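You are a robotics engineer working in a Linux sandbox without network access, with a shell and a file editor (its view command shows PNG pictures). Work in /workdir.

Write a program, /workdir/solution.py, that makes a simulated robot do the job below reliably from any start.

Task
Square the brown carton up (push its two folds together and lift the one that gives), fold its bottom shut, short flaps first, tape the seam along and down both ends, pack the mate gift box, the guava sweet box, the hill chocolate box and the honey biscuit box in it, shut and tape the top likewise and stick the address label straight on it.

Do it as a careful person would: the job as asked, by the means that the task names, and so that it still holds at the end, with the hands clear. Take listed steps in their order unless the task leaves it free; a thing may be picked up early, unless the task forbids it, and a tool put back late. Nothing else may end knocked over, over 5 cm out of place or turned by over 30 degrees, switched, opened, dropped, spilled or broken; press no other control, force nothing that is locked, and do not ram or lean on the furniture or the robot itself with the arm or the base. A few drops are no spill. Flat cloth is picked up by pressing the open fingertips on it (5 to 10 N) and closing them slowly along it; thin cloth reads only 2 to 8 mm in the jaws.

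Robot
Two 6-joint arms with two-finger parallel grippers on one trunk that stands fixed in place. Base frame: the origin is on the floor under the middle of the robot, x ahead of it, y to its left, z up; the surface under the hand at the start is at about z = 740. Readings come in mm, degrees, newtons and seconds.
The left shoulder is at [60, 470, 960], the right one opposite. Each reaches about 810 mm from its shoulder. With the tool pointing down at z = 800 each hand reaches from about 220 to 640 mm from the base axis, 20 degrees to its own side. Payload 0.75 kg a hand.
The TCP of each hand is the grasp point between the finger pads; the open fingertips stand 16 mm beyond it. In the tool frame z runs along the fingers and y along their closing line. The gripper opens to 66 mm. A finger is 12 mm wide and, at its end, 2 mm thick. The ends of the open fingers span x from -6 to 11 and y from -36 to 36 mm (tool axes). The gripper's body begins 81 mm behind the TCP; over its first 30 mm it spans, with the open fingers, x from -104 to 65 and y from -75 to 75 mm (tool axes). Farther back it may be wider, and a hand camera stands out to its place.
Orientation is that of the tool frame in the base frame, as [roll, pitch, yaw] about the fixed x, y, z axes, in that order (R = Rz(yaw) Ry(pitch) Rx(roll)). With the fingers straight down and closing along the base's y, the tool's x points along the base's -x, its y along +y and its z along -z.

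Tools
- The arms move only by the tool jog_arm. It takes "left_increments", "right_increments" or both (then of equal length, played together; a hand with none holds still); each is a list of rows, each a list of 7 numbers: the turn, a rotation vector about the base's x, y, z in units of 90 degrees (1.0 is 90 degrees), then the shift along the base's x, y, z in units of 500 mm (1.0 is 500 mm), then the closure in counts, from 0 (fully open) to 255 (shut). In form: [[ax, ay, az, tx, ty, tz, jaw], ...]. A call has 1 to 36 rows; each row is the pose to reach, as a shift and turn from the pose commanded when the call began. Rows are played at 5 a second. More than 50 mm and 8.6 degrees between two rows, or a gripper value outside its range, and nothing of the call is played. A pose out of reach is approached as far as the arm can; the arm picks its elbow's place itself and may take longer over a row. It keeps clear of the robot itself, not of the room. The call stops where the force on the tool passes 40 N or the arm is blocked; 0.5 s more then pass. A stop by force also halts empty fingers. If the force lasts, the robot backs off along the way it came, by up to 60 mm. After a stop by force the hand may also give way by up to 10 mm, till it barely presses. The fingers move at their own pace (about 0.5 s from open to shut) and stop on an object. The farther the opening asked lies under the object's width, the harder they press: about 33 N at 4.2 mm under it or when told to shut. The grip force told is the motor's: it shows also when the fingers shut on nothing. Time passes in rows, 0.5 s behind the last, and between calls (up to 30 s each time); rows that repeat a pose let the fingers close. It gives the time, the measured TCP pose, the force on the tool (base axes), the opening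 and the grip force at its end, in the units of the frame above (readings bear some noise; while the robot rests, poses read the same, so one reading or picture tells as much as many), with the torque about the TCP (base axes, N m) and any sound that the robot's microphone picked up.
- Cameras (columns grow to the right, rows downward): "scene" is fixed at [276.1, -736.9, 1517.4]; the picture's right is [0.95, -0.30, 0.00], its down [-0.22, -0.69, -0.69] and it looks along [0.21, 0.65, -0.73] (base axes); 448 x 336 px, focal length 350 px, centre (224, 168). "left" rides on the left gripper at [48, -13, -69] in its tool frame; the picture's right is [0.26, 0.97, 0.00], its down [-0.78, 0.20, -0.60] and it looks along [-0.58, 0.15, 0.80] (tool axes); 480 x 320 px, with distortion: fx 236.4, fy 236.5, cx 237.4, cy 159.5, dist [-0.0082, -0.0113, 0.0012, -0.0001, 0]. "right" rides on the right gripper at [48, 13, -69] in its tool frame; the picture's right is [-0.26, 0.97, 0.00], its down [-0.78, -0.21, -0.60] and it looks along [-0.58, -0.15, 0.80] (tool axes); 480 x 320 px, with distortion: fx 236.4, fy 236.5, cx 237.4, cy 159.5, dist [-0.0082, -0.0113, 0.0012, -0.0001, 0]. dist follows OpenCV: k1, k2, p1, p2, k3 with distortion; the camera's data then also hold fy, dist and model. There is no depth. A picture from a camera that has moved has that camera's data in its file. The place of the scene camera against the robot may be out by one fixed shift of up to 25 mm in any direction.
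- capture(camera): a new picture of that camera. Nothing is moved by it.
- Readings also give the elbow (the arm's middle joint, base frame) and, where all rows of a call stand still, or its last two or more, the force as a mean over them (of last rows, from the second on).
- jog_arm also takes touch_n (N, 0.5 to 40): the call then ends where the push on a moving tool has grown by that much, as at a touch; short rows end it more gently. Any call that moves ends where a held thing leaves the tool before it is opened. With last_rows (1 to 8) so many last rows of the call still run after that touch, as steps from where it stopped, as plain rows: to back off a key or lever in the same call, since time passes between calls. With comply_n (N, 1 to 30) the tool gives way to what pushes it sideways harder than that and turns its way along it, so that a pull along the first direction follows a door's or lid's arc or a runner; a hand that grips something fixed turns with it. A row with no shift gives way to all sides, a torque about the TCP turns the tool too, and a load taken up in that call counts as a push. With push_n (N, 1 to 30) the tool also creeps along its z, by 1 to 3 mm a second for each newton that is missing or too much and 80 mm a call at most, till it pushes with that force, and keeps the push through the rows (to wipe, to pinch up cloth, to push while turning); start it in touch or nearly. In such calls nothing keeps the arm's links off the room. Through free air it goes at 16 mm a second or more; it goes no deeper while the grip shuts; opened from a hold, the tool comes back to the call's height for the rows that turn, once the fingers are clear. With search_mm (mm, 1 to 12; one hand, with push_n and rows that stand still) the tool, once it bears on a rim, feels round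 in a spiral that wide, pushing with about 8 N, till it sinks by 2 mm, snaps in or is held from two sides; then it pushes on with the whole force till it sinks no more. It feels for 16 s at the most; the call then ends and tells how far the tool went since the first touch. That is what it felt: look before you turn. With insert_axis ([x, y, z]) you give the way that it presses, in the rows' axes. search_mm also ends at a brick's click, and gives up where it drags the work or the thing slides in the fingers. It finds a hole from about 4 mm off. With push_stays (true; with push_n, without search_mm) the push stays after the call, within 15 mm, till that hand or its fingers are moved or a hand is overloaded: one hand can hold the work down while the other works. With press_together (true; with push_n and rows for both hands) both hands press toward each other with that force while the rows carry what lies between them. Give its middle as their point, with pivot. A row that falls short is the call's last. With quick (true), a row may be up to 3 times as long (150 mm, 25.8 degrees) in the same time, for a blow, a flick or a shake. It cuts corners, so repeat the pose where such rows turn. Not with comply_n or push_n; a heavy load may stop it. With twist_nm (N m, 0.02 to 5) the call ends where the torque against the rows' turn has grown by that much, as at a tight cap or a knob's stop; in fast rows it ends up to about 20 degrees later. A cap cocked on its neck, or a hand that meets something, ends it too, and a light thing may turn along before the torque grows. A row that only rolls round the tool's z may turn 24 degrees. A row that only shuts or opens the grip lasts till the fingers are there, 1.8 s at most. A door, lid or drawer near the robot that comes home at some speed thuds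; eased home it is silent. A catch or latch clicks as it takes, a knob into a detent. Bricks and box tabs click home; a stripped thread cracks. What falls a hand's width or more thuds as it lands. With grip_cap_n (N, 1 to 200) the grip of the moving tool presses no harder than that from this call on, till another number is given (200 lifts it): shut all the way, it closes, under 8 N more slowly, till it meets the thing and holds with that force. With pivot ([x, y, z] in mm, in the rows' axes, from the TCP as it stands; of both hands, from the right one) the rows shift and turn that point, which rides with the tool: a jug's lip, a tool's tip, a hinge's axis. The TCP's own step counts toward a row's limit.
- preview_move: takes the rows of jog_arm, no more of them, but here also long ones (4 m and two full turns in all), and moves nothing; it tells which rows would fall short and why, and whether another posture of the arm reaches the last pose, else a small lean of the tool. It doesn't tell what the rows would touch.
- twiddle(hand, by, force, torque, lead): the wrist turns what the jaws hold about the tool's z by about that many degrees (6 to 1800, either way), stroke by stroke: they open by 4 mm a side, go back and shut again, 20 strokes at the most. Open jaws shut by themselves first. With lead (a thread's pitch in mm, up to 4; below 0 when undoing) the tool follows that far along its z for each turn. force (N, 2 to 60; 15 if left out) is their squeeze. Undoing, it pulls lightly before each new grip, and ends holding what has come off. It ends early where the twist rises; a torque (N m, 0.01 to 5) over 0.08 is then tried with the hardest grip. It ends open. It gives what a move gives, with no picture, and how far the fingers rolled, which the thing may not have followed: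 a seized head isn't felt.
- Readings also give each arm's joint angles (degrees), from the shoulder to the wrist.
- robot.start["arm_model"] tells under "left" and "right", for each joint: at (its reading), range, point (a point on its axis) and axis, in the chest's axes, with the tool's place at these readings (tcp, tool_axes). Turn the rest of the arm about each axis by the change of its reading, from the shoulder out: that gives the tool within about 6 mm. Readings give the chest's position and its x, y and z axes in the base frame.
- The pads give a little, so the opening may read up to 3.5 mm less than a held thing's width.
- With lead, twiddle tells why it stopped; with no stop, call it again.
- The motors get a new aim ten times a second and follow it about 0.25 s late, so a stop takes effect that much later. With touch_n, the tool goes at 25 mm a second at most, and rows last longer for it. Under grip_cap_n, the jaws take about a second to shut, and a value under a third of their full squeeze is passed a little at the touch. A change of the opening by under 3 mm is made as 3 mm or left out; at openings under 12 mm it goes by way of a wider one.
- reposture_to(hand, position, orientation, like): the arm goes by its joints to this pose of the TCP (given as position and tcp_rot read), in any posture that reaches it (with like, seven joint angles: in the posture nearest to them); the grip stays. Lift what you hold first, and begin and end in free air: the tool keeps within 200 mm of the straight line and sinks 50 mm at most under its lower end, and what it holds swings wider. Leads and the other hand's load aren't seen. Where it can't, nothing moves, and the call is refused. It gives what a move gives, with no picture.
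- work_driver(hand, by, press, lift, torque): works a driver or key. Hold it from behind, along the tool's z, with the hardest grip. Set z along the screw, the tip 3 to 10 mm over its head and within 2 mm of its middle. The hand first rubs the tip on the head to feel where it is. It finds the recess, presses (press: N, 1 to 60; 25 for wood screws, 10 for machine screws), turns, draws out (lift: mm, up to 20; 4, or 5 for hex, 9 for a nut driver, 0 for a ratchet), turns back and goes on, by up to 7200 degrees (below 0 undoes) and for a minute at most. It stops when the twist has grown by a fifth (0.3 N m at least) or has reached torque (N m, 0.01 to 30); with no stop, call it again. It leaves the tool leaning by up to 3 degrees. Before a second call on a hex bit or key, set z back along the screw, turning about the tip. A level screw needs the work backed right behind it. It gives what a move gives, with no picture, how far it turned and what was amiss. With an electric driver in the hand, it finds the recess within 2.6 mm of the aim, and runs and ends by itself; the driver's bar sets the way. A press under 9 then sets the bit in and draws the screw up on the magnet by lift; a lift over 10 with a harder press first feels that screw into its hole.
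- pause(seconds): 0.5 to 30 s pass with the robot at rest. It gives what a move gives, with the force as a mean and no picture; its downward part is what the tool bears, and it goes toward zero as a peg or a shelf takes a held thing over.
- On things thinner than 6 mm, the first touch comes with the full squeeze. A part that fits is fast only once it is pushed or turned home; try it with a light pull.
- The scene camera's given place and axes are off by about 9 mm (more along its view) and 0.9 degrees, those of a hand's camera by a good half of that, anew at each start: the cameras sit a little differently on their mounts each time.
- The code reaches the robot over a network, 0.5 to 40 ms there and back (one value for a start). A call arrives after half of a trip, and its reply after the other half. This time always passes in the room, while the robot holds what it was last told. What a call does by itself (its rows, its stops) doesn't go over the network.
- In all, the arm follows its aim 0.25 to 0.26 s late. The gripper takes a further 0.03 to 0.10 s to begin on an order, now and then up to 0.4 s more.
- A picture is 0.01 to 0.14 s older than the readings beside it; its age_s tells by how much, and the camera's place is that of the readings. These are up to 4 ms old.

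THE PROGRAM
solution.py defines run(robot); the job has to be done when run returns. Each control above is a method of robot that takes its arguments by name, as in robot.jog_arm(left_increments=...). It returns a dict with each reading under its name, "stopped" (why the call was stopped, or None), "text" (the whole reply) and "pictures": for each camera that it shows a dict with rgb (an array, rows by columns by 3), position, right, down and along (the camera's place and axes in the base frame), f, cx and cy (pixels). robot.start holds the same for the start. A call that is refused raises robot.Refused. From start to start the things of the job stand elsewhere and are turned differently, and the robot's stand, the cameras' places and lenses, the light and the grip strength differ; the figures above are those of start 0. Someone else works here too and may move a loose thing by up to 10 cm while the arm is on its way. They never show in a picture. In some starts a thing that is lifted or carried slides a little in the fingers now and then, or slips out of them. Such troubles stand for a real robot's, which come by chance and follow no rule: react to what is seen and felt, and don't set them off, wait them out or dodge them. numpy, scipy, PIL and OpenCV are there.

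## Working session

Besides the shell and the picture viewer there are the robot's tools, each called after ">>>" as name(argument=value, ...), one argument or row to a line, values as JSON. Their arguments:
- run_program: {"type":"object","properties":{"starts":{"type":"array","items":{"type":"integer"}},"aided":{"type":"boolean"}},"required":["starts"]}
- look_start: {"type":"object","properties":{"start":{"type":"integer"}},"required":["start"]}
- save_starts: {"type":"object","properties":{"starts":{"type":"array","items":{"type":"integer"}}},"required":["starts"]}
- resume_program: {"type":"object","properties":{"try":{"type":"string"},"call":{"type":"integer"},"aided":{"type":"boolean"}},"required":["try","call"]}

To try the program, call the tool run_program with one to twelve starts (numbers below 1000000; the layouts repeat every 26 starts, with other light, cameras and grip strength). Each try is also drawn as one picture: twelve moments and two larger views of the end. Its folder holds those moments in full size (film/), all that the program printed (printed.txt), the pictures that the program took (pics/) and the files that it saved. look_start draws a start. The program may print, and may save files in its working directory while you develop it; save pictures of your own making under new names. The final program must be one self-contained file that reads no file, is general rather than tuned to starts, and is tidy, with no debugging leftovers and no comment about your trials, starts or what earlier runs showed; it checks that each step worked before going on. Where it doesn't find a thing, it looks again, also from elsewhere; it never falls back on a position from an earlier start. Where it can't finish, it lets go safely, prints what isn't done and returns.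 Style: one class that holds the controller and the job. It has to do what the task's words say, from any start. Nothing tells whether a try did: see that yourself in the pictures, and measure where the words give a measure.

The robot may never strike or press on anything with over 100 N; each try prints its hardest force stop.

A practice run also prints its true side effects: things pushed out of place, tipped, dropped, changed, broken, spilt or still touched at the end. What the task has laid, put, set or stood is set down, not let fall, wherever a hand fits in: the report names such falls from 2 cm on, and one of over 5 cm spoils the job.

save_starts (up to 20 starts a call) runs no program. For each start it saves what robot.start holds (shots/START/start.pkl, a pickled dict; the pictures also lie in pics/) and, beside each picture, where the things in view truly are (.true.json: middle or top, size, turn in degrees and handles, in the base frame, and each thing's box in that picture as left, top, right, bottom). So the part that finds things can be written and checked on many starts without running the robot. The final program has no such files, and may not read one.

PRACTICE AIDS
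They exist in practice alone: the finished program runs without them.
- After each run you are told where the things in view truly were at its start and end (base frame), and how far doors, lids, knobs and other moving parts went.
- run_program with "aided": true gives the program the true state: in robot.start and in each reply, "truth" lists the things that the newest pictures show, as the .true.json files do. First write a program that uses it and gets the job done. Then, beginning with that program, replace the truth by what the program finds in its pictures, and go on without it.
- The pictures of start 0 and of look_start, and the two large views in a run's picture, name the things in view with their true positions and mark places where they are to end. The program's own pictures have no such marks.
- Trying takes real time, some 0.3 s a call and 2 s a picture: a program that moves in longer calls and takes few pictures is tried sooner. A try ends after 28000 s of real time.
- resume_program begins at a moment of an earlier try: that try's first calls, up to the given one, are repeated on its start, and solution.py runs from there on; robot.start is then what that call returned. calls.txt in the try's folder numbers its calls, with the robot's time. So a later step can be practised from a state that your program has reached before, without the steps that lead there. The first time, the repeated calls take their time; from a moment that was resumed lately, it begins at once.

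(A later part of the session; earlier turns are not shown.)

```bash
cd /workdir; cat src/d_start.py src/e_open.py src/f_flaps.py
```

```text
    # Finding the things

    def survey(self):
        """Finds everything on the table, and learns from these pictures how the arms' readings err."""
        stations = {LEFT: [((290, 260, 1200), (430, 130), 0), ((300, 90, 1120), (400, -110), 60),
                           ((440, 200, 1110), (430, -20), -55), ((330, 330, 1130), (430, 260), -20)],
                    RIGHT: [((290, -340, 1220), (430, -270), 0), ((400, -480, 1130), (410, -300), 55),
                            ((330, -190, 1130), (410, -230), -60), ((370, -540, 1130), (460, -520), 10)]}
        views = []
        for station in zip(*stations.values()):
            self.travel({h: [watching(h, vec(*eye), vec(*target, TABLE), roll)]
                         for h, (eye, target, roll) in zip(HANDS, station)})
            views += [self.look(h) for h in HANDS]
        self.study(views)

    def study(self, views):
        x, y = self.cells[..., 0], self.cells[..., 1]
        place, score = self.scan(views[1::2], 'card', 10, (410, 270), range(-135, -44, 5), x > 220)
        if score < .3:
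            raise RuntimeError('the flat carton is not to be seen')
        guess = place - 205 * heading(place[2])
        self.flat, _, agree = self.fit(views, lambda v: [('card', flat_shape(*v))], guess, (50, 50, 10),
                                       (32, 20, 12, 6, 4), calibrate=True)
        if agree < .5:
            raise RuntimeError('the flat carton does not look as it should')
        table = cv2.morphologyEx((self.floor_map(views, 'table', 0) > .3).astype(np.uint8), cv2.MORPH_OPEN, np.ones((7, 7)))
        self.tabletop = cv2.fillConvexPoly(np.zeros_like(table), cv2.convexHull(cv2.findNonZero(table)), 1) > 0
        found = {name: self.seek_box(name, views, y > place[1]) for name in BOXES}
        found = {name: box for name, box in found.items() if box is not None}

        def model(v):
            return [('card', flat_shape(*v[:3]))] + [(BOXES[name][0], faces(*block((*w[:2], TABLE), w[2], BOXES[name][1])))
                                                     for name, w in zip(found, v[3:].reshape(-1, 3))]

        guess = np.r_[self.flat, np.ravel([(*box.foot[:2], box.yaw) for box in found.values()])]
        values = self.fit(views, model, guess, (50, 50, 10) * (len(found) + 1), (6, 4, 3), calibrate=True)[0]
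        self.flat = values[:3]
        for name, w in zip(found, values[3:].reshape(-1, 3)):
            self.note_box(name, SimpleNamespace(foot=vec(*w[:2], TABLE), yaw=w[2], size=BOXES[name][1]))
        self.seek_label(views)
        self.seek_gun(views, y < place[1])
        self.floor = self.floor_map(views, 'table', 0) > 0
        for box in found.values():
            self.floor |= np.hypot(x - box.foot[0], y - box.foot[1]) < 75
        self.floor &= self.tabletop
        self.keep_free = self.body(LEFT, self.at_folds(*self.flat_spot(-90))[LEFT])
        self.goal = {h: self.corrected(h, self.aim[h], 1) for h in HANDS}

    def seek_box(self, name, views, region=True, expected=None):
        """Looks for a box on the table: where it is expected, else anywhere, lying flat or on its side."""
        colour, (length, width, height) = BOXES[name]
        best = None, .62
        tries = [(expected.size, 0, (*expected.foot[:2], expected.yaw))] if expected else []
        for size, handicap, place in tries + [((length, width, height), 0, None), ((length, height, width), .12, None)]:
            if place is None:
                place, score = self.scan(views, colour, size[2], size[:2], range(0, 180, 10), self.tabletop & region)
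                if score < .4:
                    continue
            values, doubt, agree = self.fit(views, lambda v: [(colour, faces(*block(v[:3], v[3], size)))],
                                            (*place[:2], TABLE, place[2]), (20, 20, 1.5, 10))
            if agree - handicap > best[1] and doubt[:2].max() < 6:
                best = SimpleNamespace(foot=vec(*values[:2], TABLE), yaw=values[3], size=size), agree - handicap
            if best[1] > .8:
                break
        return best[0]

    def note_box(self, name, box):
        self.boxes[name], self.obstacles[name] = box, block(box.foot, box.yaw, box.size)

    def see_boxes(self, views):
        """Notes the boxes that have been moved since they were last seen."""
        for name in set(self.boxes) - set(self.packed):
            box = self.seek_box(name, views, self.cells[..., 1] > -200, self.boxes[name])
            if box and norm(box.foot - self.boxes[name].foot) > 12:
                self.note_box(name, box)

    def seek_label(self, views):
        """Looks for the label on its feeder; its yaw points from its free end into the feeder."""
        place, score = self.scan(views, 'white', LABEL_HEIGHT, LABEL, range(-60, 61, 6),
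                                 self.tabletop & (self.cells[..., 1] > self.flat[1] - 60))
        if score < .4:
            return False
        self.label = self.fit(views, lambda v: [('white', faces(*block((*v[:2], TABLE), v[2], (*LABEL, LABEL_HEIGHT)))[:1])],
                              place, (20, 20, 10), (8, 4, 3))[0]
        self.note_label()
        return True

    def note_label(self):
        foot, yaw = vec(*self.label[:2], TABLE), self.label[2]
        self.obstacles['feeder'] = block(foot + 26 * heading(yaw), yaw, (122, 120, LABEL_HEIGHT + 1))
        self.obstacles['label'] = block(foot + (LABEL_HEIGHT - 4) * Z, yaw, (*LABEL, 8))

    def seek_gun(self, views, region=True):
        """Looks for the tape gun on the table, by the red of its handle and hub."""
        handle, score = self.scan(views, 'red', 42, (116, 24), range(-90, 90, 6), self.tabletop & region)
        if score < .35:
            return False
        fits = []
        for yaw in handle[2], handle[2] + 180:
            guess = vec(*handle[:2], yaw) + turn(Z * yaw) @ vec(93, 17, 0)
            fits.append(self.fit(views, lambda v: [('red', gun_shape(vec(*v[:2], TABLE + 29), turn(Z * v[2])))],
                                 guess, (25, 25, 10), (16, 8, 4, 3)))
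        values, _, agree = max(fits, key=lambda fit: fit[2])
        if agree < .55:
            return False
        self.gun = values
        self.obstacles['gun'] = block((*values[:2], TABLE), values[2], (307, 125, 58))
        return True

    def search(self, hand, what, seek, near):
        """Looks from further and further places round `near` until seek(views) succeeds."""
        views = []
        for offset in (0, 0), (0, 160), (0, -160), (130, 0), (-110, 0):
            target = vec(*(near[:2] + offset), TABLE)
            toward = unit((SHOULDER[hand] - target) * (1, 1, 0))
            poses = [watching(hand, target + toward * back + Z * 400, target) for back in range(40, 400, 40)]
            poses = [p for p in poses if leeway(hand, p) > 5]
            if poses:
                self.repose(hand, poses[0], False)
                views.append(self.look(hand))
                if seek(views):
                    return
        raise RuntimeError(f'the {what} is not to be seen')

    # The boxes

    def box_grip(self, box, end, lean, offset=0, tilt=0):
        """The open jaws astride a box, with the camera toward one of its ends."""
        way = heading(box.yaw) * end
        height = max(box.size[2] - 18, 6 + OPEN / 2 * sin(abs(tilt)))
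        return tips_at(box.foot + way * offset + Z * height, turn(way * tilt) @ leaning(way, (way, lean)), OPEN)

    def free_grip(self, hand, blocks, *grip, tilts=(0, 9, -9, 17, -17)):
        """Such a grip that the hand can reach, tilted sideways as little as it must be; else None."""
        for tilt in tilts:
            pose = self.box_grip(*grip, tilt)
            if (all(leeway(hand, p) > 3 for p in (pose, backed(pose, 50), raised(pose)))
                    and all(clearance(self.body(hand, p), blocks) > 4 for p in (pose, backed(pose, 50)))):
                return pose
        return None

    def packing_ends(self, name, box):
        """The ends of a box with which the left hand can take it as it must for packing."""
        blocks = self.blocks(name, 'table', 'carton') + [block((*PACK_SPOT[:2], TABLE), PACK_SPOT[2], (200, 265, 195))]
        return [end for end in (1, -1) if self.free_grip(LEFT, blocks, box, end, *STACKS[name][1:])]

    def well_placed(self, name, box):
        shape = block(box.foot, box.yaw, box.size)
        return (faces(*shape)[..., 1].min() > max(105, self.flat[1] + 60) and clearance(self.keep_free, [shape]) > 14
                and bool(self.packing_ends(name, box)))

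    def parking_plan(self, name, hand, suits, span):
        """A grip on a box, a free spot in a span of y that suits it, and the pose there."""
        box, blocks = self.boxes[name], self.blocks(name, 'table')
        grips = [(end, lean) for lean in (0, 15, -15, 28, -25, 38) for end in (1, -1)
                 if self.free_grip(hand, blocks, box, end, lean, 0)][:3]
        rim = np.array([(a, b, 0) for a in np.linspace(-.5, .5, 5) for b in (-.5, 0, .5)]) * box.size
        floor = cv2.erode(self.floor.astype(np.uint8), np.ones((7, 7)))
        spots = sorted(itertools.product(range(240, 640, 15), range(*span, 15), range(0, 180, 15)),
                       key=lambda s: s[1] + .5 * abs(s[0] - 340) + .4 * abs(s[2] - 90))
        for gap, (x, y, yaw) in itertools.product((34, 24), spots if grips else ()):
            points = rim @ turn(Z * yaw).T + (x, y, TABLE + 10)
            cells = np.round((points - self.cells[0, 0])[:, :2] / CELL).astype(int)
            if (norm(vec(x, y, 0) - SHOULDER[hand] * (1, 1, 0)) > 720 or clearance(points, blocks) < gap
                    or not floor[tuple(np.minimum(cells, np.array(floor.shape) - 1).T)].all()):
                continue
            spot = SimpleNamespace(foot=vec(x, y, TABLE), yaw=yaw, size=box.size)
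            for (end, lean), way in itertools.product(grips, (1, -1)) if suits(spot) else ():
                if place := self.free_grip(hand, blocks, spot, way, lean, 0, tilts=[0] if hand == LEFT else (0, 12, -12)):
                    return end, lean, spot, shifted(place, 0, 0)
        return None

    def find_box(self, name, hand=LEFT):
        def seek(views):
            box = self.seek_box(name, views, self.cells[..., 1] > -330)
            if box:
                self.note_box(name, box)
            return box

        self.search(hand, name, seek, self.boxes[name].foot if name in self.boxes else vec(400, 150, TABLE))

    def take_box(self, hand, name, end, lean, offset=0):
        """Looks closely at a box and grips it. Returns False if it has to be planned anew."""
        box, blocks = self.boxes[name], self.blocks(name, 'table')
        grip = self.free_grip(hand, blocks, box, end, lean, offset) or self.box_grip(box, end, lean, offset)
        stations = [shifted(backed(grip, back), grip[1][:, 0] * aside + up * Z) for back, aside, up in ((105, 22, 0), (75, 0, 0), (40, 0, 45))]
        self.travel({hand: [max(stations, key=lambda p: min(leeway(hand, p), clearance(self.body(hand, p), blocks) - 5, 3))]})
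        seen = self.seek_box(name, [self.look(hand)], np.linalg.norm(self.cells - box.foot, axis=2) < 150, box)
        if not seen:
            self.find_box(name, hand)
            return False
        seen.yaw = box.yaw + wrap(seen.yaw - box.yaw, 180)
        self.note_box(name, seen)
        if norm(seen.foot - box.foot) > 14 or abs(seen.yaw - box.yaw) > 10 or seen.size != box.size:
            return False
        twist = turn(Z * (seen.yaw - box.yaw))
        grip = seen.foot + twist @ (grip[0] - box.foot), twist @ grip[1], OPEN
        self.go(hand, backed(grip, 36))
        self.settle([hand])
        self.go(hand, grip, step=15)
        if self.lag(hand) @ grip[1][:, 2] < 9:
            self.grip([hand], 0, grip_cap_n=14)
            if self.holds(hand, box.size[1]):
                upright = self.box_grip(seen, end, lean, offset)
                corners = faces(*self.obstacles.pop(name)).reshape(-1, 3)
                self.load[hand] = (corners - upright[0]) @ upright[1]
                return True
        self.go(hand, grip, backed(grip, 70), step=20, grip_cap_n=200)
        return False

    def carried(self, hand, name, stop):
        """Whether the box is still in the hand; if not, it is looked for where it fell."""
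        if not stop and self.holds(hand, self.boxes[name].size[1]):
            return True
        self.load[hand] = np.zeros((0, 3))
        self.boxes[name].foot = vec(*self.tips(hand)[:2], TABLE)
        self.go(hand, backed(self.goal[hand], 40, OPEN), grip_cap_n=200)
        self.find_box(name, hand)
        return False

    def put_box(self, hand):
        self.grip([hand], OPEN, grip_cap_n=200)
        self.load[hand] = np.zeros((0, 3))

    def park(self, name, relay):
        """Tries to move a box out of the carton's way or, as a relay, to where the left hand reaches it well.

        Returns False if there is no way to."""
        def handy(spot):
            return any(self.free_grip(LEFT, self.blocks(name, 'table'), spot, end, 0, 0) for end in (1, -1))

        hand = RIGHT if relay else LEFT
        plan = (self.parking_plan(name, hand, handy, (-90, 200)) if relay else
                self.parking_plan(name, hand, lambda spot: self.well_placed(name, spot), (150, 460)))
        if not plan:
            return False
        end, lean, spot, place = plan
        other = LEFT if relay else RIGHT
        if relay or self.goal[RIGHT][0][1] > -250:
            self.travel({other: [shifted(self.resting(other), -SIDE[other] * 120 * Y)]})
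        if self.take_box(hand, name, end, lean):
            stop = self.travel({hand: [raised(self.goal[hand]), raised(place)]}, step=55, swing=14, hold=0)
            if self.carried(hand, name, stop) and self.carried(hand, name, self.go(hand, shifted(place, -2 * Z), step=20)):
                self.put_box(hand)
                self.go(hand, backed(place, 60, OPEN))
                self.note_box(name, spot)
        return True

    def make_room(self):
        """Moves the boxes that lie where the carton will be worked on; returns whether there were any to move."""
        for name in BOXES:
            if name not in self.boxes:
                self.find_box(name)
        for moves in range(14):
            astray = sorted((n for n in BOXES if not self.well_placed(n, self.boxes[n])), key=lambda n: -self.boxes[n].foot[1])
            if not any(self.park(name, relay) for relay in (False, True) for name in astray):
                break
        if min(box.foot[1] for box in self.boxes.values()) < 120:
            raise RuntimeError('a box is in the way and cannot be moved')
        return moves > 0
    # Opening the carton

    def overview(self):
        self.travel({h: [self.resting(h)] for h in HANDS})
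        views = [self.look(h) for h in HANDS]
        self.see_boxes(views[:1])
        return views

    def find_card(self, views, shape, guesses, strides, spread):
        """Fits a model of the carton; looks again from higher up if the views do not bear it out."""
< truncated lines 271-308 >
... for z in (0, 70)])
        blocks = self.blocks('table', 'carton', *BOXES)
        gaps = [clearance(rim, blocks) - 14] + [clearance(self.body(*hand), blocks) - 8 for hand in self.at_folds(x, y, yaw).items()]
        gaps += [x - 355, 435 - x, y + 112, 3 * (8 - abs(yaw + 90))]
        return (abs(x - 395) + abs(y + 10) + abs(yaw + 90)) / 10 - 4 * sum(min(0, gap) for gap in gaps)

    def flat_spot(self, yaw):
        return vec(*min(itertools.product(range(360, 500, 7), range(-105, 56, 10), [yaw]), key=lambda s: self.flat_cost(*s)))

    def on_flat(self, hand, place, distance, lean):
        """Shut fingers on the flat carton, at a distance from its left fold, leaning toward their shoulder."""
        point = vec(*place[:2], TABLE + 12) + heading(place[2]) * distance
        return tips_at(point, leaning(-X, (unit((SHOULDER[hand] - point) * (1, 1, 0)), lean)), 0)

    def drag_flat(self, holds, spot):
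        self.travel({LEFT: [self.resting(LEFT)]} | {h: [shifted(self.on_flat(h, self.flat, *holds[h]), 70 * Z)] for h in holds})
        before = self.flat
        self.see_flat([self.look(h) for h in HANDS])
        if norm(self.flat - before) < 25:
            self.move({h: [shifted(self.on_flat(h, self.flat, *holds[h]), -8 * Z)] for h in holds}, step=20, hold=1)
            press = {h: (self.tips(h)[2] - TABLE - 12 - 7) * Z for h in holds}
            self.move({h: [shifted(self.on_flat(h, self.flat + (spot - self.flat) * k, *holds[h]), press[h]) for k in (0, .35, .7, 1.06)]
                       for h in holds}, step=18, swing=4, hold=1)
            self.move({h: [shifted(self.pose(h), 50 * Z, 0)] for h in holds})
            self.flat = spot

    def place_flat(self):
        """Brings the flat carton to where both hands reach its folds freely; only two hands can turn it."""
        for attempt in range(8):
            self.see_flat(self.overview())
            spot = self.flat_spot(-90)
            lean = next((a for a in range(10, 45, 3) if all(leeway(LEFT, shifted(self.on_flat(LEFT, place, 45, a), up * Z)) > 3
                                                            for place in (self.flat, spot) for up in (0, 70))), None)
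            spot = spot if lean else self.flat_spot(self.flat[2])
            in_place = self.flat_cost(*self.flat) < self.flat_cost(*spot) + 12 + 6 * attempt
            self.keep_free = self.body(LEFT, self.at_folds(*(self.flat if in_place else spot))[LEFT])
            if self.make_room():
                continue
            if in_place:
                return
            self.drag_flat({LEFT: (45, lean), RIGHT: (320, 10)} if lean else {RIGHT: (205, 0)}, spot)

    def pinch_folds(self):
        """Sets a fingertip of each hand against a fold. Returns the right one's place, or None if that fails."""
        def poses(*heights):
            return {h: [self.at_folds(*self.flat, z)[h] for z in heights] for h in HANDS}

        self.travel(poses((TABLE + 75,) * 2))
        before = self.flat
        self.see_flat([self.look(h) for h in HANDS])
        if norm(self.flat - before) > 9:
            return None
        self.move(poses((TABLE + 22,) * 2, (TABLE - 4,) * 2), step=20, hold=1)
        heights = [self.tips(hand, -SIDE[hand])[2] + lift for hand, lift in ((LEFT, -4), (RIGHT, 6))]
        if max(heights) < TABLE + 20:
            self.move(poses(heights))
            self.settle([RIGHT], 1.5, 3)
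            for push in (44, 10, 8, 8):
                self.go(RIGHT, shifted(self.goal[RIGHT], -push * heading(self.flat[2])), step=10)
                if self.lag(RIGHT) @ -heading(self.flat[2]) > 15:
                    return self.tips(RIGHT, -1)
        self.move({h: [shifted(self.pose(h), 70 * Z)] for h in HANDS})
        return None

    def swing_wall(self, foot, *arc, **options):
        """Leads the right fingertip round the carton's right foot, through (angle, radius, push, press, lean)."""
        u = heading(self.flat[2])
        return self.go(RIGHT, *(self.at_fold(RIGHT, foot + radius * (u * cos(angle) + Z * sin(angle)) - push * u - press * Z,
                                             self.flat[2], OPEN, lean) for angle, radius, push, press, lean in arc), **options)

    def raise_fold(self, fold):
        """Lifts the right fold, pushes till it gives and takes the walls upright. Returns the right foot, or None."""
        u, stop = heading(self.flat[2]), self.tips(LEFT)
        foot = fold - 170 * u - 2 * Z
        self.swing_wall(foot, (1, 170, 20, 0, 15), (14, 170, 22, 0, 15), (28, 170, 16, 0, 15), step=10)
        for push in (30, 42, 54, 64):
            if self.swing_wall(foot, (28, 170, push, 0, 15), step=6, hold=1):
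                break
            if norm(self.tips(RIGHT, -1) - self.tips(LEFT)) < norm(fold - stop) - 7:
                self.swing_wall(foot, *((a, 166, 10, 0, 15) for a in (34, 44, 55, 66, 76)), step=14)
                foot = foot + ((self.tips(LEFT) - stop) @ u) * u
                if norm(self.lag(RIGHT)) < 30 and not self.swing_wall(foot, (84, 159, 8, 0, 17), (92, 150, 10, 2, 18), step=10):
                    return foot
                break
        self.swing_wall(foot, (28, 185, 0, 0, 15), (2, 200, 0, 0, 15), (2, 215, 0, -80, 15), step=20)
        self.go(LEFT, shifted(self.goal[LEFT], 70 * Z - 30 * u))
        return None

    def square_up(self):
        """Pushes the two folds together, lifts the right one, and takes the walls well past upright, as they spring back."""
        for _ in range(6):
            self.place_flat()
            fold = self.pinch_folds()
            foot = None if fold is None else self.raise_fold(fold)
            if foot is None:
                continue
            yaw = self.flat[2]
            u = heading(yaw)
            press = np.clip(13 + self.lag(RIGHT)[2], -6, 8)
            self.go(RIGHT, shifted(self.goal[RIGHT], -press * Z))
            self.go(LEFT, shifted(self.goal[LEFT], 60 * Z - 45 * u), shifted(self.goal[LEFT], 190 * Z - 150 * u), step=40)
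            self.swing_wall(foot, *((a, 174 - 20 / sin(a), (150 - a) / 6, press + (140 - a) / 9, 18) for a in (100, 110, 119, 127, 135, 135)), step=15)
            self.obstacles['carton'] = block((*(foot - 90 * u)[:2], TABLE), yaw, (320, 275, 172))
            self.swing_wall(foot, *((a, 174 - 20 / sin(a), -4, press, 18) for a in (122, 108, 94, 82)), (68, 180, 0, 0, 18), (65, 260, 0, 0, 20), step=20)
            self.see_tube(self.overview(), [(*(foot - 2 * HALF_LENGTH * u)[:2], yaw, angle) for angle in (70, 35, 3)])
            if self.tube[3] > 55:
                return
            del self.obstacles['carton']
            if self.tube[3] > 12:
                break
            self.flat = self.tube[:3]
        raise RuntimeError('the carton does not open')

    def hanging(self, hinge, yaw, tip, opening=0):
        """The right hand on the long flap by which the opened carton is tipped upright."""
        axis, side, out = (turn(Z * yaw) @ turn(Y * tip)).T
        way = axis * cos(20) + side * sin(20)
        return hinge - 64 * axis - 10 * side, axes(way, np.cross(way, out)), opening

    def stand_up(self):
        """Takes the opened carton by its upper bottom flap and stands it bottom up."""
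        for _ in range(3):
            x, y, yaw, angle = self.tube
            u, yaw = heading(yaw), yaw + 90
            wall = 2 * HALF_WIDTH * (u * cos(angle) + Z * sin(angle))
            hinge = vec(x, y, TABLE + 3) + HALF_LENGTH * u + wall - WALL / 2 * heading(yaw)
            self.travel({RIGHT: [backed(self.hanging(hinge + up * Z, yaw, 12, OPEN), 52) for up in (110, -12)]}, step=60)
            self.go(RIGHT, self.hanging(hinge - 6 * Z, yaw, 7, OPEN), step=20)
            self.go(RIGHT, self.hanging(hinge - 2 * Z, yaw, 4), hold=4)
            if self.holds(RIGHT, 4, 2.2):
                break
            self.go(RIGHT, *(backed(self.hanging(hinge + up * Z, yaw, 12, OPEN), 52) for up in (-12, 110)))
            self.see_tube(self.overview(), [self.tube])
        else:
            raise RuntimeError('the flap is not to be gripped')
        to_middle = HALF_WIDTH * vec(-sin(angle), cos(angle), 0)
        start, end = vec(440, -135, 990) + to_middle, vec(*BOTTOM_SPOT[:2], 975)
        way = [self.hanging(vec(x, hinge[1] + (-135 - hinge[1]) * tip / 90, z), yaw * (1 - tip / 90), tip)
               for x, z, tip in ((hinge[0] - 5, 960, 10), (365, 1000, 35), (400, 1000, 65), (440, 990, 90))]
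        for share in np.linspace(.125, 1, 8):
            yaw = (BOTTOM_SPOT[2] - 180) * share
            way.append(self.hanging(start + (end - start) * share - turn(Z * yaw) @ to_middle, yaw, 90))
        self.go(RIGHT, *way, shifted(way[-1], -30 * Z), step=24, swing=7.5, hold=3)
        self.settle([RIGHT], tries=1)
        self.go(RIGHT, shifted(way[-1], -51 * Z), step=8, hold=1)
        self.grip([RIGHT], 40)
        self.go(RIGHT, backed(self.goal[RIGHT], 70))
        self.note_carton(TABLE + 2 * FLAP + WALL - 86, (*BOTTOM_SPOT, angle - 90, 0, 0, 0, 0))
        self.see_carton(self.overview())

    # The flaps

    def note_carton(self, rim, values):
        """`values` are those of carton_shape: place, shear and the flaps' angles."""
        self.carton = SimpleNamespace(rim=rim, place=vec(*values[:3]), shear=values[3], flaps=vec(*values[4:]))
        size = 2 * HALF_WIDTH + 6, 2 * HALF_LENGTH + 6 + 2 * HALF_WIDTH * abs(sin(values[3])), rim - TABLE + FLAP * cos(min(values[4:]))
        self.obstacles['carton'] = block((*values[:2], TABLE), values[2], size)

    def see_carton(self, views, play=8):
        c = self.carton
        self.note_carton(c.rim, self.find_card(views, lambda *v: carton_shape(c.rim, *v), [(*c.place, c.shear, *c.flaps)],
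                                               (8, 8, 2, 0, 0, 0, 0, 0), (30, 30, 10, 8) + (play,) * 4))

    def frame(self, place=None):
        """The middle of the carton's rim, and its axes along and across."""
        x, y, yaw = self.carton.place if place is None else place
        return vec(x, y, self.carton.rim), heading(yaw + 90), heading(yaw)

    def on_flap(self, hinge, out, angle, radius, tool, opening):
        """The outer fingertip on a flap that is folded in by an angle."""
        point = hinge + radius * (Z * cos(angle) - out * sin(angle)) + 2 * (out * cos(angle) + Z * sin(angle))
        return tips_at(point, tool, opening, np.sign(tool[:, 1] @ out))

    def on_short_flap(self, hand, angle, opening, place=None, shear=0, lean=17, radius=None):
        """The left hand works the near short flap and the right hand the far one."""
        middle, along, across = self.frame(place)
        end, across = -SIDE[hand], turn(Z * shear) @ across
        out = end * np.cross(Z, across)
        tool = leaning(end * across, (end * across, lean - min(angle, 84) / 12), (out, min(angle / 2, 45)))
        hinge = middle + end * HALF_LENGTH * along - 4 * Z - 12 * across
        return self.on_flap(hinge, out, angle, radius or 66 - min(angle, 100) / 10, tool, opening)

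    def fold_short_flaps(self, spot):
        """Squares the carton by its short flaps and folds them in; the hands stay on them."""
        for _ in range(3):
            c = self.carton
            pinch = {h: next(p for p in (self.on_short_flap(h, 0, 4, None, c.shear, lean) for lean in range(17, 42, 3))
                             if leeway(h, backed(p, 45)) > 3) for h in HANDS}
            self.travel({h: [backed(pinch[h], 48, OPEN)] for h in HANDS})
            self.move({h: [shifted(pinch[h], 0, OPEN)] for h in HANDS}, step=20)
            self.grip(HANDS, 0)
            if all(self.holds(h, 4, 2.2) for h in HANDS):
                break
            self.move({h: [shifted(pinch[h], 0, OPEN), backed(pinch[h], 48, OPEN)] for h in HANDS})
            self.see_carton(self.overview())
        else:
            raise RuntimeError('the short flaps are not to be gripped')
        self.move({h: [shifted(self.on_short_flap(h, 0, 4, c.place + (spot - c.place) * k, c.shear + (2 - c.shear) * k), 0, 0)
                       for k in (.25, .5, .75, 1)] for h in HANDS}, step=15, swing=4, hold=1)
        self.note_carton(c.rim, (*spot, 0, 0, 0, 0, 0))
        wipe = (8, 12), (16, 18), (24, 24), (34, 30), (46, 36), (60, 40), (75, 36), (90, 28), (100, 20)
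        if not self.follow({h: [self.on_short_flap(h, *w) for w in wipe] for h in HANDS}):
            raise RuntimeError('the short flaps do not fold')

    def wedged(self, distance, up, lean, opening):
        """The right hand over the seam, by its far fingertip."""
        middle, along, across = self.frame()
        tool = leaning(-across, (-across, 10), (-along, lean))
        return tips_at(middle + distance * along + up * Z, tool, opening, np.sign(tool[:, 1] @ -along))

    def on_long_flap(self, hand, angle):
        """The left hand works the back flap and the right hand the front one."""
        middle, along, across = self.frame()
        out, (distance, lean, slant) = -SIDE[hand] * across, {LEFT: (80, 45, 27), RIGHT: (-10, 32, 0)}[hand]
        tool, face = leaning(out, (out, lean), (along, slant)), out * cos(angle) + Z * sin(angle)
        point = middle + distance * along + HALF_WIDTH * out + (70 - np.clip(angle, 0, 50) / 4) * (Z * cos(angle) - out * sin(angle))
        return tips_at(point + (2 + 6 * abs(face @ tool[:, 0])) * face, tool, 0)

    def trap_short_flaps(self):
        """Holds both short flaps down with the outsides of the right fingers until the back flap lies over them."""
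        depth = 30 if self.packed else 38
        self.drop_lead(*HANDS)
        self.move({LEFT: [self.on_short_flap(LEFT, 104, 0, radius=r) for r in (50, 46, 46, 46)],
                   RIGHT: [self.wedged(*a) for a in ((-62, -14, 38, 20), (-48, -16, 26, 24), (-32, -24, 16, 40), (-28, -depth, 7, OPEN))]}, step=12)
        self.settle([RIGHT], tries=1)
        self.go(LEFT, shifted(self.on_short_flap(LEFT, 80, 0, radius=46), 40 * Z + 25 * self.frame()[1]), shifted(self.on_long_flap(LEFT, 0), 55 * Z),
                shifted(self.on_long_flap(LEFT, -22), 25 * Z), self.on_long_flap(LEFT, -10), swing=8)
        self.go(LEFT, *(self.on_long_flap(LEFT, a) for a in (5, 20, 33, 45, 58)), step=10)
        self.go(RIGHT, self.wedged(-20, -depth, 3, 40), self.wedged(-10, 60, 0, 20), shifted(self.on_long_flap(RIGHT, 0), 50 * Z))

    def fold_long_flaps(self):
        self.move({LEFT: [self.on_long_flap(LEFT, a) for a in (72, 86, 99)],
                   RIGHT: [shifted(self.on_long_flap(RIGHT, -22), 25 * Z), self.on_long_flap(RIGHT, -14), self.on_long_flap(RIGHT, -8)]}, step=12)
        self.go(RIGHT, *(self.on_long_flap(RIGHT, a) for a in (5, 20, 33, 45, 58, 72, 86, 99)), step=10, hold=1)
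        self.move({h: [self.on_long_flap(h, 66), self.on_long_flap(h, 45), backed(self.on_long_flap(h, 35), 50)] for h in HANDS}, step=20)
        self.note_carton(self.carton.rim, (*self.carton.place, 0, 88, 88, 50, 50))
        self.see_carton(self.overview())
```

```bash
cd /workdir; sed -n 1,52p src/e_open.py; cat src/g_tape.py src/h_pack.py src/i_label.py src/z_tail.py
```

```text
    # Opening the carton

    def overview(self):
        self.travel({h: [self.resting(h)] for h in HANDS})
        views = [self.look(h) for h in HANDS]
        self.see_boxes(views[:1])
        return views

    def find_card(self, views, shape, guesses, strides, spread):
        """Fits a model of the carton; looks again from higher up if the views do not bear it out."""
        for rise in (0, 50, 95):
            if rise:
                self.travel({h: [shifted(self.resting(h), vec(-.3, -SIDE[h] * .5, 1) * rise)] for h in HANDS})
                views = [self.look(h) for h in HANDS]
            best = None, .55
            for guess, share in itertools.product(guesses, (1, 0)):
                start = self.cover(views, lambda v: shape(*v), guess, np.multiply(strides, share))
                values, _, agree = self.fit(views, lambda v: [('card', shape(*v))], start, spread, (10, 6, 4) if share else (24, 14, 8, 4))
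                best = max(best, (values, agree), key=lambda fit: fit[1])
                if agree > .7:
                    break
            if best[0] is not None:
                return best[0]
        raise RuntimeError('the carton is not to be seen as it should be')

    def see_flat(self, views):
        self.flat = self.find_card(views, flat_shape, [self.flat], (8, 8, 2), (30, 30, 10))

    def see_tube(self, views, guesses):
        self.tube = self.find_card(views, tube_shape, guesses, (8, 8, 2, 4), (30, 30, 10, 20))
        corners = tube_shape(*self.tube).reshape(-1, 3)
        self.obstacles['carton'] = block((*corners.mean(0)[:2], TABLE), self.tube[2],
                                         (np.ptp(corners @ heading(self.tube[2])), 275, np.ptp(corners[:, 2])))

    def at_fold(self, hand, point, yaw, opening=OPEN, lean=15):
        """A hand that leans away from the flat carton, with its lower fingertip at a point."""
        out = heading(yaw) * SIDE[hand]
        return tips_at(point, leaning(-heading(yaw + 90), (out, lean)), opening, -SIDE[hand])

    def at_folds(self, x, y, yaw, heights=(TABLE, TABLE)):
        """Both hands with a fingertip just outside a fold."""
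        return {LEFT: self.at_fold(LEFT, vec(x, y, heights[0]) - 16 * heading(yaw), yaw, 0, 38),
                RIGHT: self.at_fold(RIGHT, vec(x, y, heights[1]) + 424 * heading(yaw), yaw)}

    def flat_cost(self, x, y, yaw):
        """How ill a place of the flat carton suits the work on it."""
        fold, u, w = vec(x, y, TABLE + 5), heading(yaw), heading(yaw + 90)
        rim = np.array([fold + u * a + w * b + Z * max(z, -a) for a in range(-75, 421, 25) for b in range(-138, 139, 46) for z in (0, 70)])
        blocks = self.blocks('table', 'carton', *BOXES)
        gaps = [clearance(rim, blocks) - 14] + [clearance(self.body(*hand), blocks) - 8 for hand in self.at_folds(x, y, yaw).items()]
        gaps += [x - 355, 435 - x, y + 112, 3 * (8 - abs(yaw + 90))]
        return (abs(x - 395) + abs(y + 10) + abs(yaw + 90)) / 10 - 4 * sum(min(0, gap) for gap in gaps)

    # Taping

    def on_handle(self, up, opening):
        """The right hand on the handle of the gun where it lies."""
        frame = turn(Z * self.gun[2])
        return vec(*self.gun[:2], TABLE + 29 + up) + frame @ HANDLE, frame @ turn(Y * -36) @ turn(X * 180), opening

    def rolling(self, distance, up, tilt, aside=0):
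        """The right hand with the gun's roller at a place by the seam, and its handle raised by `tilt`."""
        middle, along, across = self.frame()
        frame = np.column_stack([-along * cos(tilt) - Z * sin(tilt), Z * cos(tilt) - along * sin(tilt), -across])
        roller = middle + distance * along + aside * across + (up + 2) * Z
        return roller + frame @ (vec(*self.gun_grip[:3]) - ROLLER), frame @ turn(Y * -self.gun_grip[3]) @ turn(X * 180), 0

    def held_gun(self, grip, pose):
        """Origin and axes of the gun in a hand, from the place of the TCP on it and the angle it has sagged to."""
        frame = pose[1] @ turn(X * 180) @ turn(Y * grip[3])
        return pose[0] - frame @ grip[:3], frame

    def take_gun(self):
        for _ in range(5):
            if self.gun is None:
                self.search(RIGHT, 'tape gun', lambda views: self.seek_gun(views, self.cells[..., 1] < -250), vec(450, -520, 0))
            before = self.gun
            self.travel({RIGHT: [self.on_handle(140, OPEN)]})
            if not self.seek_gun([self.look(RIGHT)], np.linalg.norm(self.cells[..., :2] - before[:2], axis=2) < 240):
                self.gun = None
            elif norm(self.gun[:2] - before[:2]) < 25 and abs(wrap(self.gun[2] - before[2])) < 12:
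                self.go(RIGHT, self.on_handle(42, 56))
                self.settle([RIGHT])
                self.go(RIGHT, self.on_handle(0, 56), step=15)
                self.settle([RIGHT], tries=1)
                self.grip([RIGHT], 0)
                if self.holds(RIGHT, 23, 3) and not self.go(RIGHT, self.on_handle(70, 0), step=12):
                    self.gun_grip = vec(-56, -17, -2, 51)
                    origin, frame = self.held_gun(self.gun_grip, (np.zeros(3), np.eye(3)))
                    self.load[RIGHT] = GUN_HULL @ frame.T + origin
                    del self.obstacles['gun']
                    self.go(RIGHT, self.on_handle(170, 0), step=25)
                    return
                self.go(RIGHT, self.on_handle(0, 0), self.on_handle(0, 56), self.on_handle(60, 56), step=15)
        raise RuntimeError('the tape gun is not to be gripped')

    def put_gun(self):
        self.travel({RIGHT: [self.on_handle(170, 0)]}, step=50, swing=10)
        self.go(RIGHT, self.on_handle(75, 0))
        self.go(RIGHT, self.on_handle(0, 0), step=12, hold=1)
        self.grip([RIGHT], 56)
        self.load[RIGHT] = np.zeros((0, 3))
        self.go(RIGHT, self.on_handle(110, 56), step=25)
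        self.obstacles['gun'] = block((*self.gun[:2], TABLE), self.gun[2], (307, 125, 58))

    def see_gun(self, view):
        """Finds how the gun sits in the fingers."""
        pose = self.pose(RIGHT)
        values, _, agree = self.fit([view], lambda v: [('red', gun_shape(*self.held_gun(v, pose)))], self.gun_grip, (6, 1, 4, 4), (16, 8, 4, 3))

    def astride(self, up):
        """The left hand with a fingertip on each long flap."""
        middle, along, _ = self.frame()
        return tips_at(middle + 62 * along + (up + 2) * Z, leaning(-along, (along, 38)), OPEN)

    def beside_seam(self, up):
        """The left hand with both fingertips on the back flap, clear of the tape."""
        middle, along, across = self.frame()
        return tips_at(middle + 20 * along + 70 * across + (up + 2) * Z, leaning(across, (across, 45)), 56)

    def tape(self):
        """Rolls the tape up the far end, along the seam and down the near end, while the left hand holds the carton."""
        self.take_gun()
        self.travel({RIGHT: [self.rolling(-175, 30, 86, -60)]}, step=50, swing=10)
        views = [self.look(h) for h in HANDS]
        self.see_gun(views[1])
        self.see_carton(views[:1])
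        self.travel({LEFT: [self.astride(75)]})
        self.go(LEFT, self.astride(40), self.astride(-12), step=15)
        self.go(RIGHT, self.rolling(-160, -10, 86), self.rolling(-158, -52, 86))
        self.settle([RIGHT])
        self.go(RIGHT, self.rolling(-124, -52, 86), step=10, hold=1)
        self.go(RIGHT, *(self.rolling(*a) for a in ((-123, -4, 84), (-115, 6, 76), (-98, 4, 70), (-62, 2, 66))), step=10, swing=4)
        self.go(RIGHT, shifted(self.goal[RIGHT], -self.lag(RIGHT) * (.7, .7, 0)))
        self.go(LEFT, self.astride(15), shifted(self.astride(40), 40 * self.frame()[2]), self.beside_seam(35), swing=8)
        self.go(LEFT, self.beside_seam(-12), step=12)
        self.go(RIGHT, *(self.rolling(*a) for a in ((-30, 2, 60), (40, 2, 52), (120, 2, 44), (138, 2, 40))), step=14, swing=4)
        self.go(RIGHT, *(self.rolling(*a) for a in ((124, -8, 40), (116, -16, 40), (116, -44, 43))), step=7, swing=4, hold=1)
        self.heard = ''
        for way in (146, -40, 54), (160, -15, 58), (170, 15, 58), (170, 55, 58), (170, 100, 58):
            self.go(RIGHT, self.rolling(*way), step=15)
            if 'snap' in self.heard:
                break
        self.go(RIGHT, self.rolling(170, 70, 58), self.rolling(170, 70, 58, -120))
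        self.go(LEFT, self.beside_seam(50))
        self.put_gun()
        self.note_carton(self.carton.rim, (*self.carton.place, 0, 90, 90, 90, 90))
        self.see_carton(self.overview())

    # Turning the carton over and packing it

    def at_walls(self, *way):
        """Both hands' fingertips against the long walls, through (place, height, roll, lean, gap)."""
        ways = {h: [] for h in HANDS}
        for hand, ((x, y, yaw), z, roll, lean, gap) in itertools.product(HANDS, way):
            out, up = -SIDE[hand] * heading(yaw), turn(heading(yaw) * roll) @ Z
            ways[hand].append(tips_at(vec(x, y, z) + (HALF_WIDTH + 2 + gap) * out, axes(-out * cos(lean) - up * sin(lean), up), OPEN))
        return ways

    def turn_over(self):
        """Squeezes the carton between both hands and rolls it onto its taped bottom."""
        if self.make_room():
            self.see_carton(self.overview())
        place = self.carton.place
        self.travel(self.at_walls((place, 905, 0, 32, 60)))
        self.move(self.at_walls((place, 852, 0, 32, 22)), step=20)
        self.settle(HANDS, tries=1)
        self.move(self.at_walls((place, 856, 0, 32, -15)), step=10, hold=1)
        self.move(self.at_walls((place, 900, 0, 24, -15), (TURN_SPOT, 955, 0, 12, -15),
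                                *((TURN_SPOT, 955, roll, 0, -15) for roll in (-45, -90, -135)), (TURN_SPOT, 955, -180, -12, -15),
                                (PACK_SPOT, 870, -180, -30, -15)), step=18, swing=7)
        self.move(self.at_walls((PACK_SPOT, 816, -180, -34, -15)), step=10, hold=1)
        self.move(self.at_walls((PACK_SPOT, 820, -180, -34, 30), (PACK_SPOT, 900, -180, -34, 70)), step=18)
        self.note_carton(TABLE + WALL + 3, (*PACK_SPOT, 0, 0, 0, 0, 0))
        self.see_carton(self.overview())

    def in_carton(self, name, end, height, tilt=0):
        """The left hand with a box whose underside is at a height over its stack's place."""
        middle, along, _ = self.frame()
        distance, lean, offset = STACKS[name]
        box = SimpleNamespace(foot=vec(*(middle + distance * along)[:2], height), yaw=yaw_of(along), size=self.boxes[name].size)
        position, tool, _ = self.box_grip(box, 1, lean, offset)
        return position, turn(along * tilt) @ tool, 0

    def pack_box(self, name):
        """Tries to set a box on its stack in the carton; returns whether it lies there."""
        ends = self.packing_ends(name, self.boxes[name])
        if not ends:
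            if not self.park(name, False):
                raise RuntimeError(f'the {name} is out of reach')
            return False
        end = min(ends, key=lambda e: abs(wrap(yaw_of(heading(self.boxes[name].yaw) * e) - 175)))
        if not self.take_box(LEFT, name, end, *STACKS[name][1:]):
            return False
        height = TABLE + 7 + sum(self.boxes[n].size[2] for n in self.packed if STACKS[n] == STACKS[name])
        over = self.carton.rim + FLAP + 20
        tilt = next((a for a in (0, 6, 12) if leeway(LEFT, self.in_carton(name, 1, over, a)) > 4), 18)
        if not self.carried(LEFT, name, self.travel({LEFT: [raised(self.goal[LEFT]), self.in_carton(name, 1, over, tilt)]}, step=55, swing=14)):
            return False
        self.go(LEFT, self.in_carton(name, 1, over - 70, tilt / 2), self.in_carton(name, 1, over - 110), step=22)
        self.settle([LEFT])
        self.go(LEFT, self.in_carton(name, 1, height - 3), step=14, hold=1)
        self.put_box(LEFT)
        self.go(LEFT, *(shifted(self.in_carton(name, 1, z, a), 0, OPEN) for z, a in ((over - 110, 0), (over - 70, tilt / 2), (over, tilt))))
        return True

    def pack(self):
        for name in BOXES:
            if not any(self.pack_box(name) for _ in range(6)):
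                raise RuntimeError(f'the {name} is not to be packed')
            self.packed.append(name)
        self.see_carton(self.overview())

    # The label

    def at_label(self, middle, yaw, slant, opening, back=0):
        """The left jaws on the free end of a level label, which they come at from the side by `slant`."""
        way = heading(yaw - slant)
        point = middle - 45 * heading(yaw) + 18 * heading(yaw + 90) - back * way
        return tips_at(point, axes(way * cos(20) - Z * sin(20), np.cross(way, Z)), opening)

    def on_top(self, distance, up, opening):
        """The right fingertips on the label."""
        middle, along, across = self.frame()
        return tips_at(middle + distance * along + 38 * across + (up + 2) * Z, leaning(-Z, (-across, 29)), opening)

    def take_label(self):
        """Peels the label off its feeder; returns the slant at which it is held."""
        near = vec(600, 100, TABLE) if self.label is None else vec(*self.label[:2], TABLE)
        self.search(LEFT, 'label', self.seek_label, near)
        middle, yaw = vec(*self.label[:2], TABLE + LABEL_HEIGHT), self.label[2]
        slant = next((a for a in (55, 62, 70, 78) if leeway(LEFT, self.at_label(middle, yaw, a, 0), True) > 6), 55)
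        self.repose(LEFT, self.at_label(middle + 60 * Z, yaw, slant, 32, 70), True)
        self.go(LEFT, self.at_label(middle, yaw, slant, 32, 45))
        self.settle([LEFT], 1.5)
        self.go(LEFT, self.at_label(middle, yaw, slant, 32), step=12)
        self.settle([LEFT], 1.5, 1)
        self.grip([LEFT], 0)
        self.go(LEFT, *(self.at_label(middle - back * heading(yaw) + up * Z, yaw, slant, 0)
                        for back, up in ((10, 20), (20, 50), (40, 90), (80, 160))), step=10)
        return slant

    def stick_label(self):
        slant = self.take_label()
        middle, along, across = self.frame()

        def over(distance, up, opening=0, back=0):
            return self.at_label(middle + distance * along + 40 * across + (up + 2) * Z, yaw_of(-along), slant, opening, back)

        self.go(LEFT, over(-12, 130), over(-12, 95))
        self.settle([LEFT], 1.5)
        self.look(RIGHT)
        self.go(LEFT, over(-10, 45), over(0, 12), step=8)
        self.travel({RIGHT: [self.on_top(-24, 90, 4)]})
        self.go(RIGHT, self.on_top(-24, 20, 4), self.on_top(-24, -5, 4), step=12)
        self.go(RIGHT, self.on_top(-24, -5, 60), hold=2)
        self.go(LEFT, over(0, 12, 14), over(0, 12, 14, 40), step=7)
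        self.go(LEFT, over(0, 70, 14, 110))
        self.go(RIGHT, self.on_top(-24, 15, 60), self.on_top(0, 15, 4), self.on_top(22, 15, 4), self.on_top(22, -5, 4), step=12, hold=1)
        self.go(RIGHT, self.on_top(22, -5, 60), hold=2)
        self.go(RIGHT, self.on_top(22, 80, 60))
        self.repose(LEFT, self.resting(LEFT), False)
        self.overview()

    # The whole job

    def steps(self):
        def shut(side, spot):
            return [(f'fold the short {side} flaps', lambda: self.fold_short_flaps(spot)), (f'trap the short {side} flaps', self.trap_short_flaps),
                    (f'fold the long {side} flaps', self.fold_long_flaps), (f'tape the {side}', self.tape)]

        return [('find the things', self.survey), ('make room', self.make_room), ('place', lambda: None),
                ('square the carton up', self.square_up), ('stand it up', self.stand_up), *shut('bottom', BOTTOM_SPOT),
                ('turn it over', self.turn_over), ('pack the boxes', self.pack), *shut('top', TOP_SPOT), ('stick the label on', self.stick_label)]

    def run(self):
        for name, step in self.steps():
            step()


def run(robot):
    CartonJob(robot).run()
```

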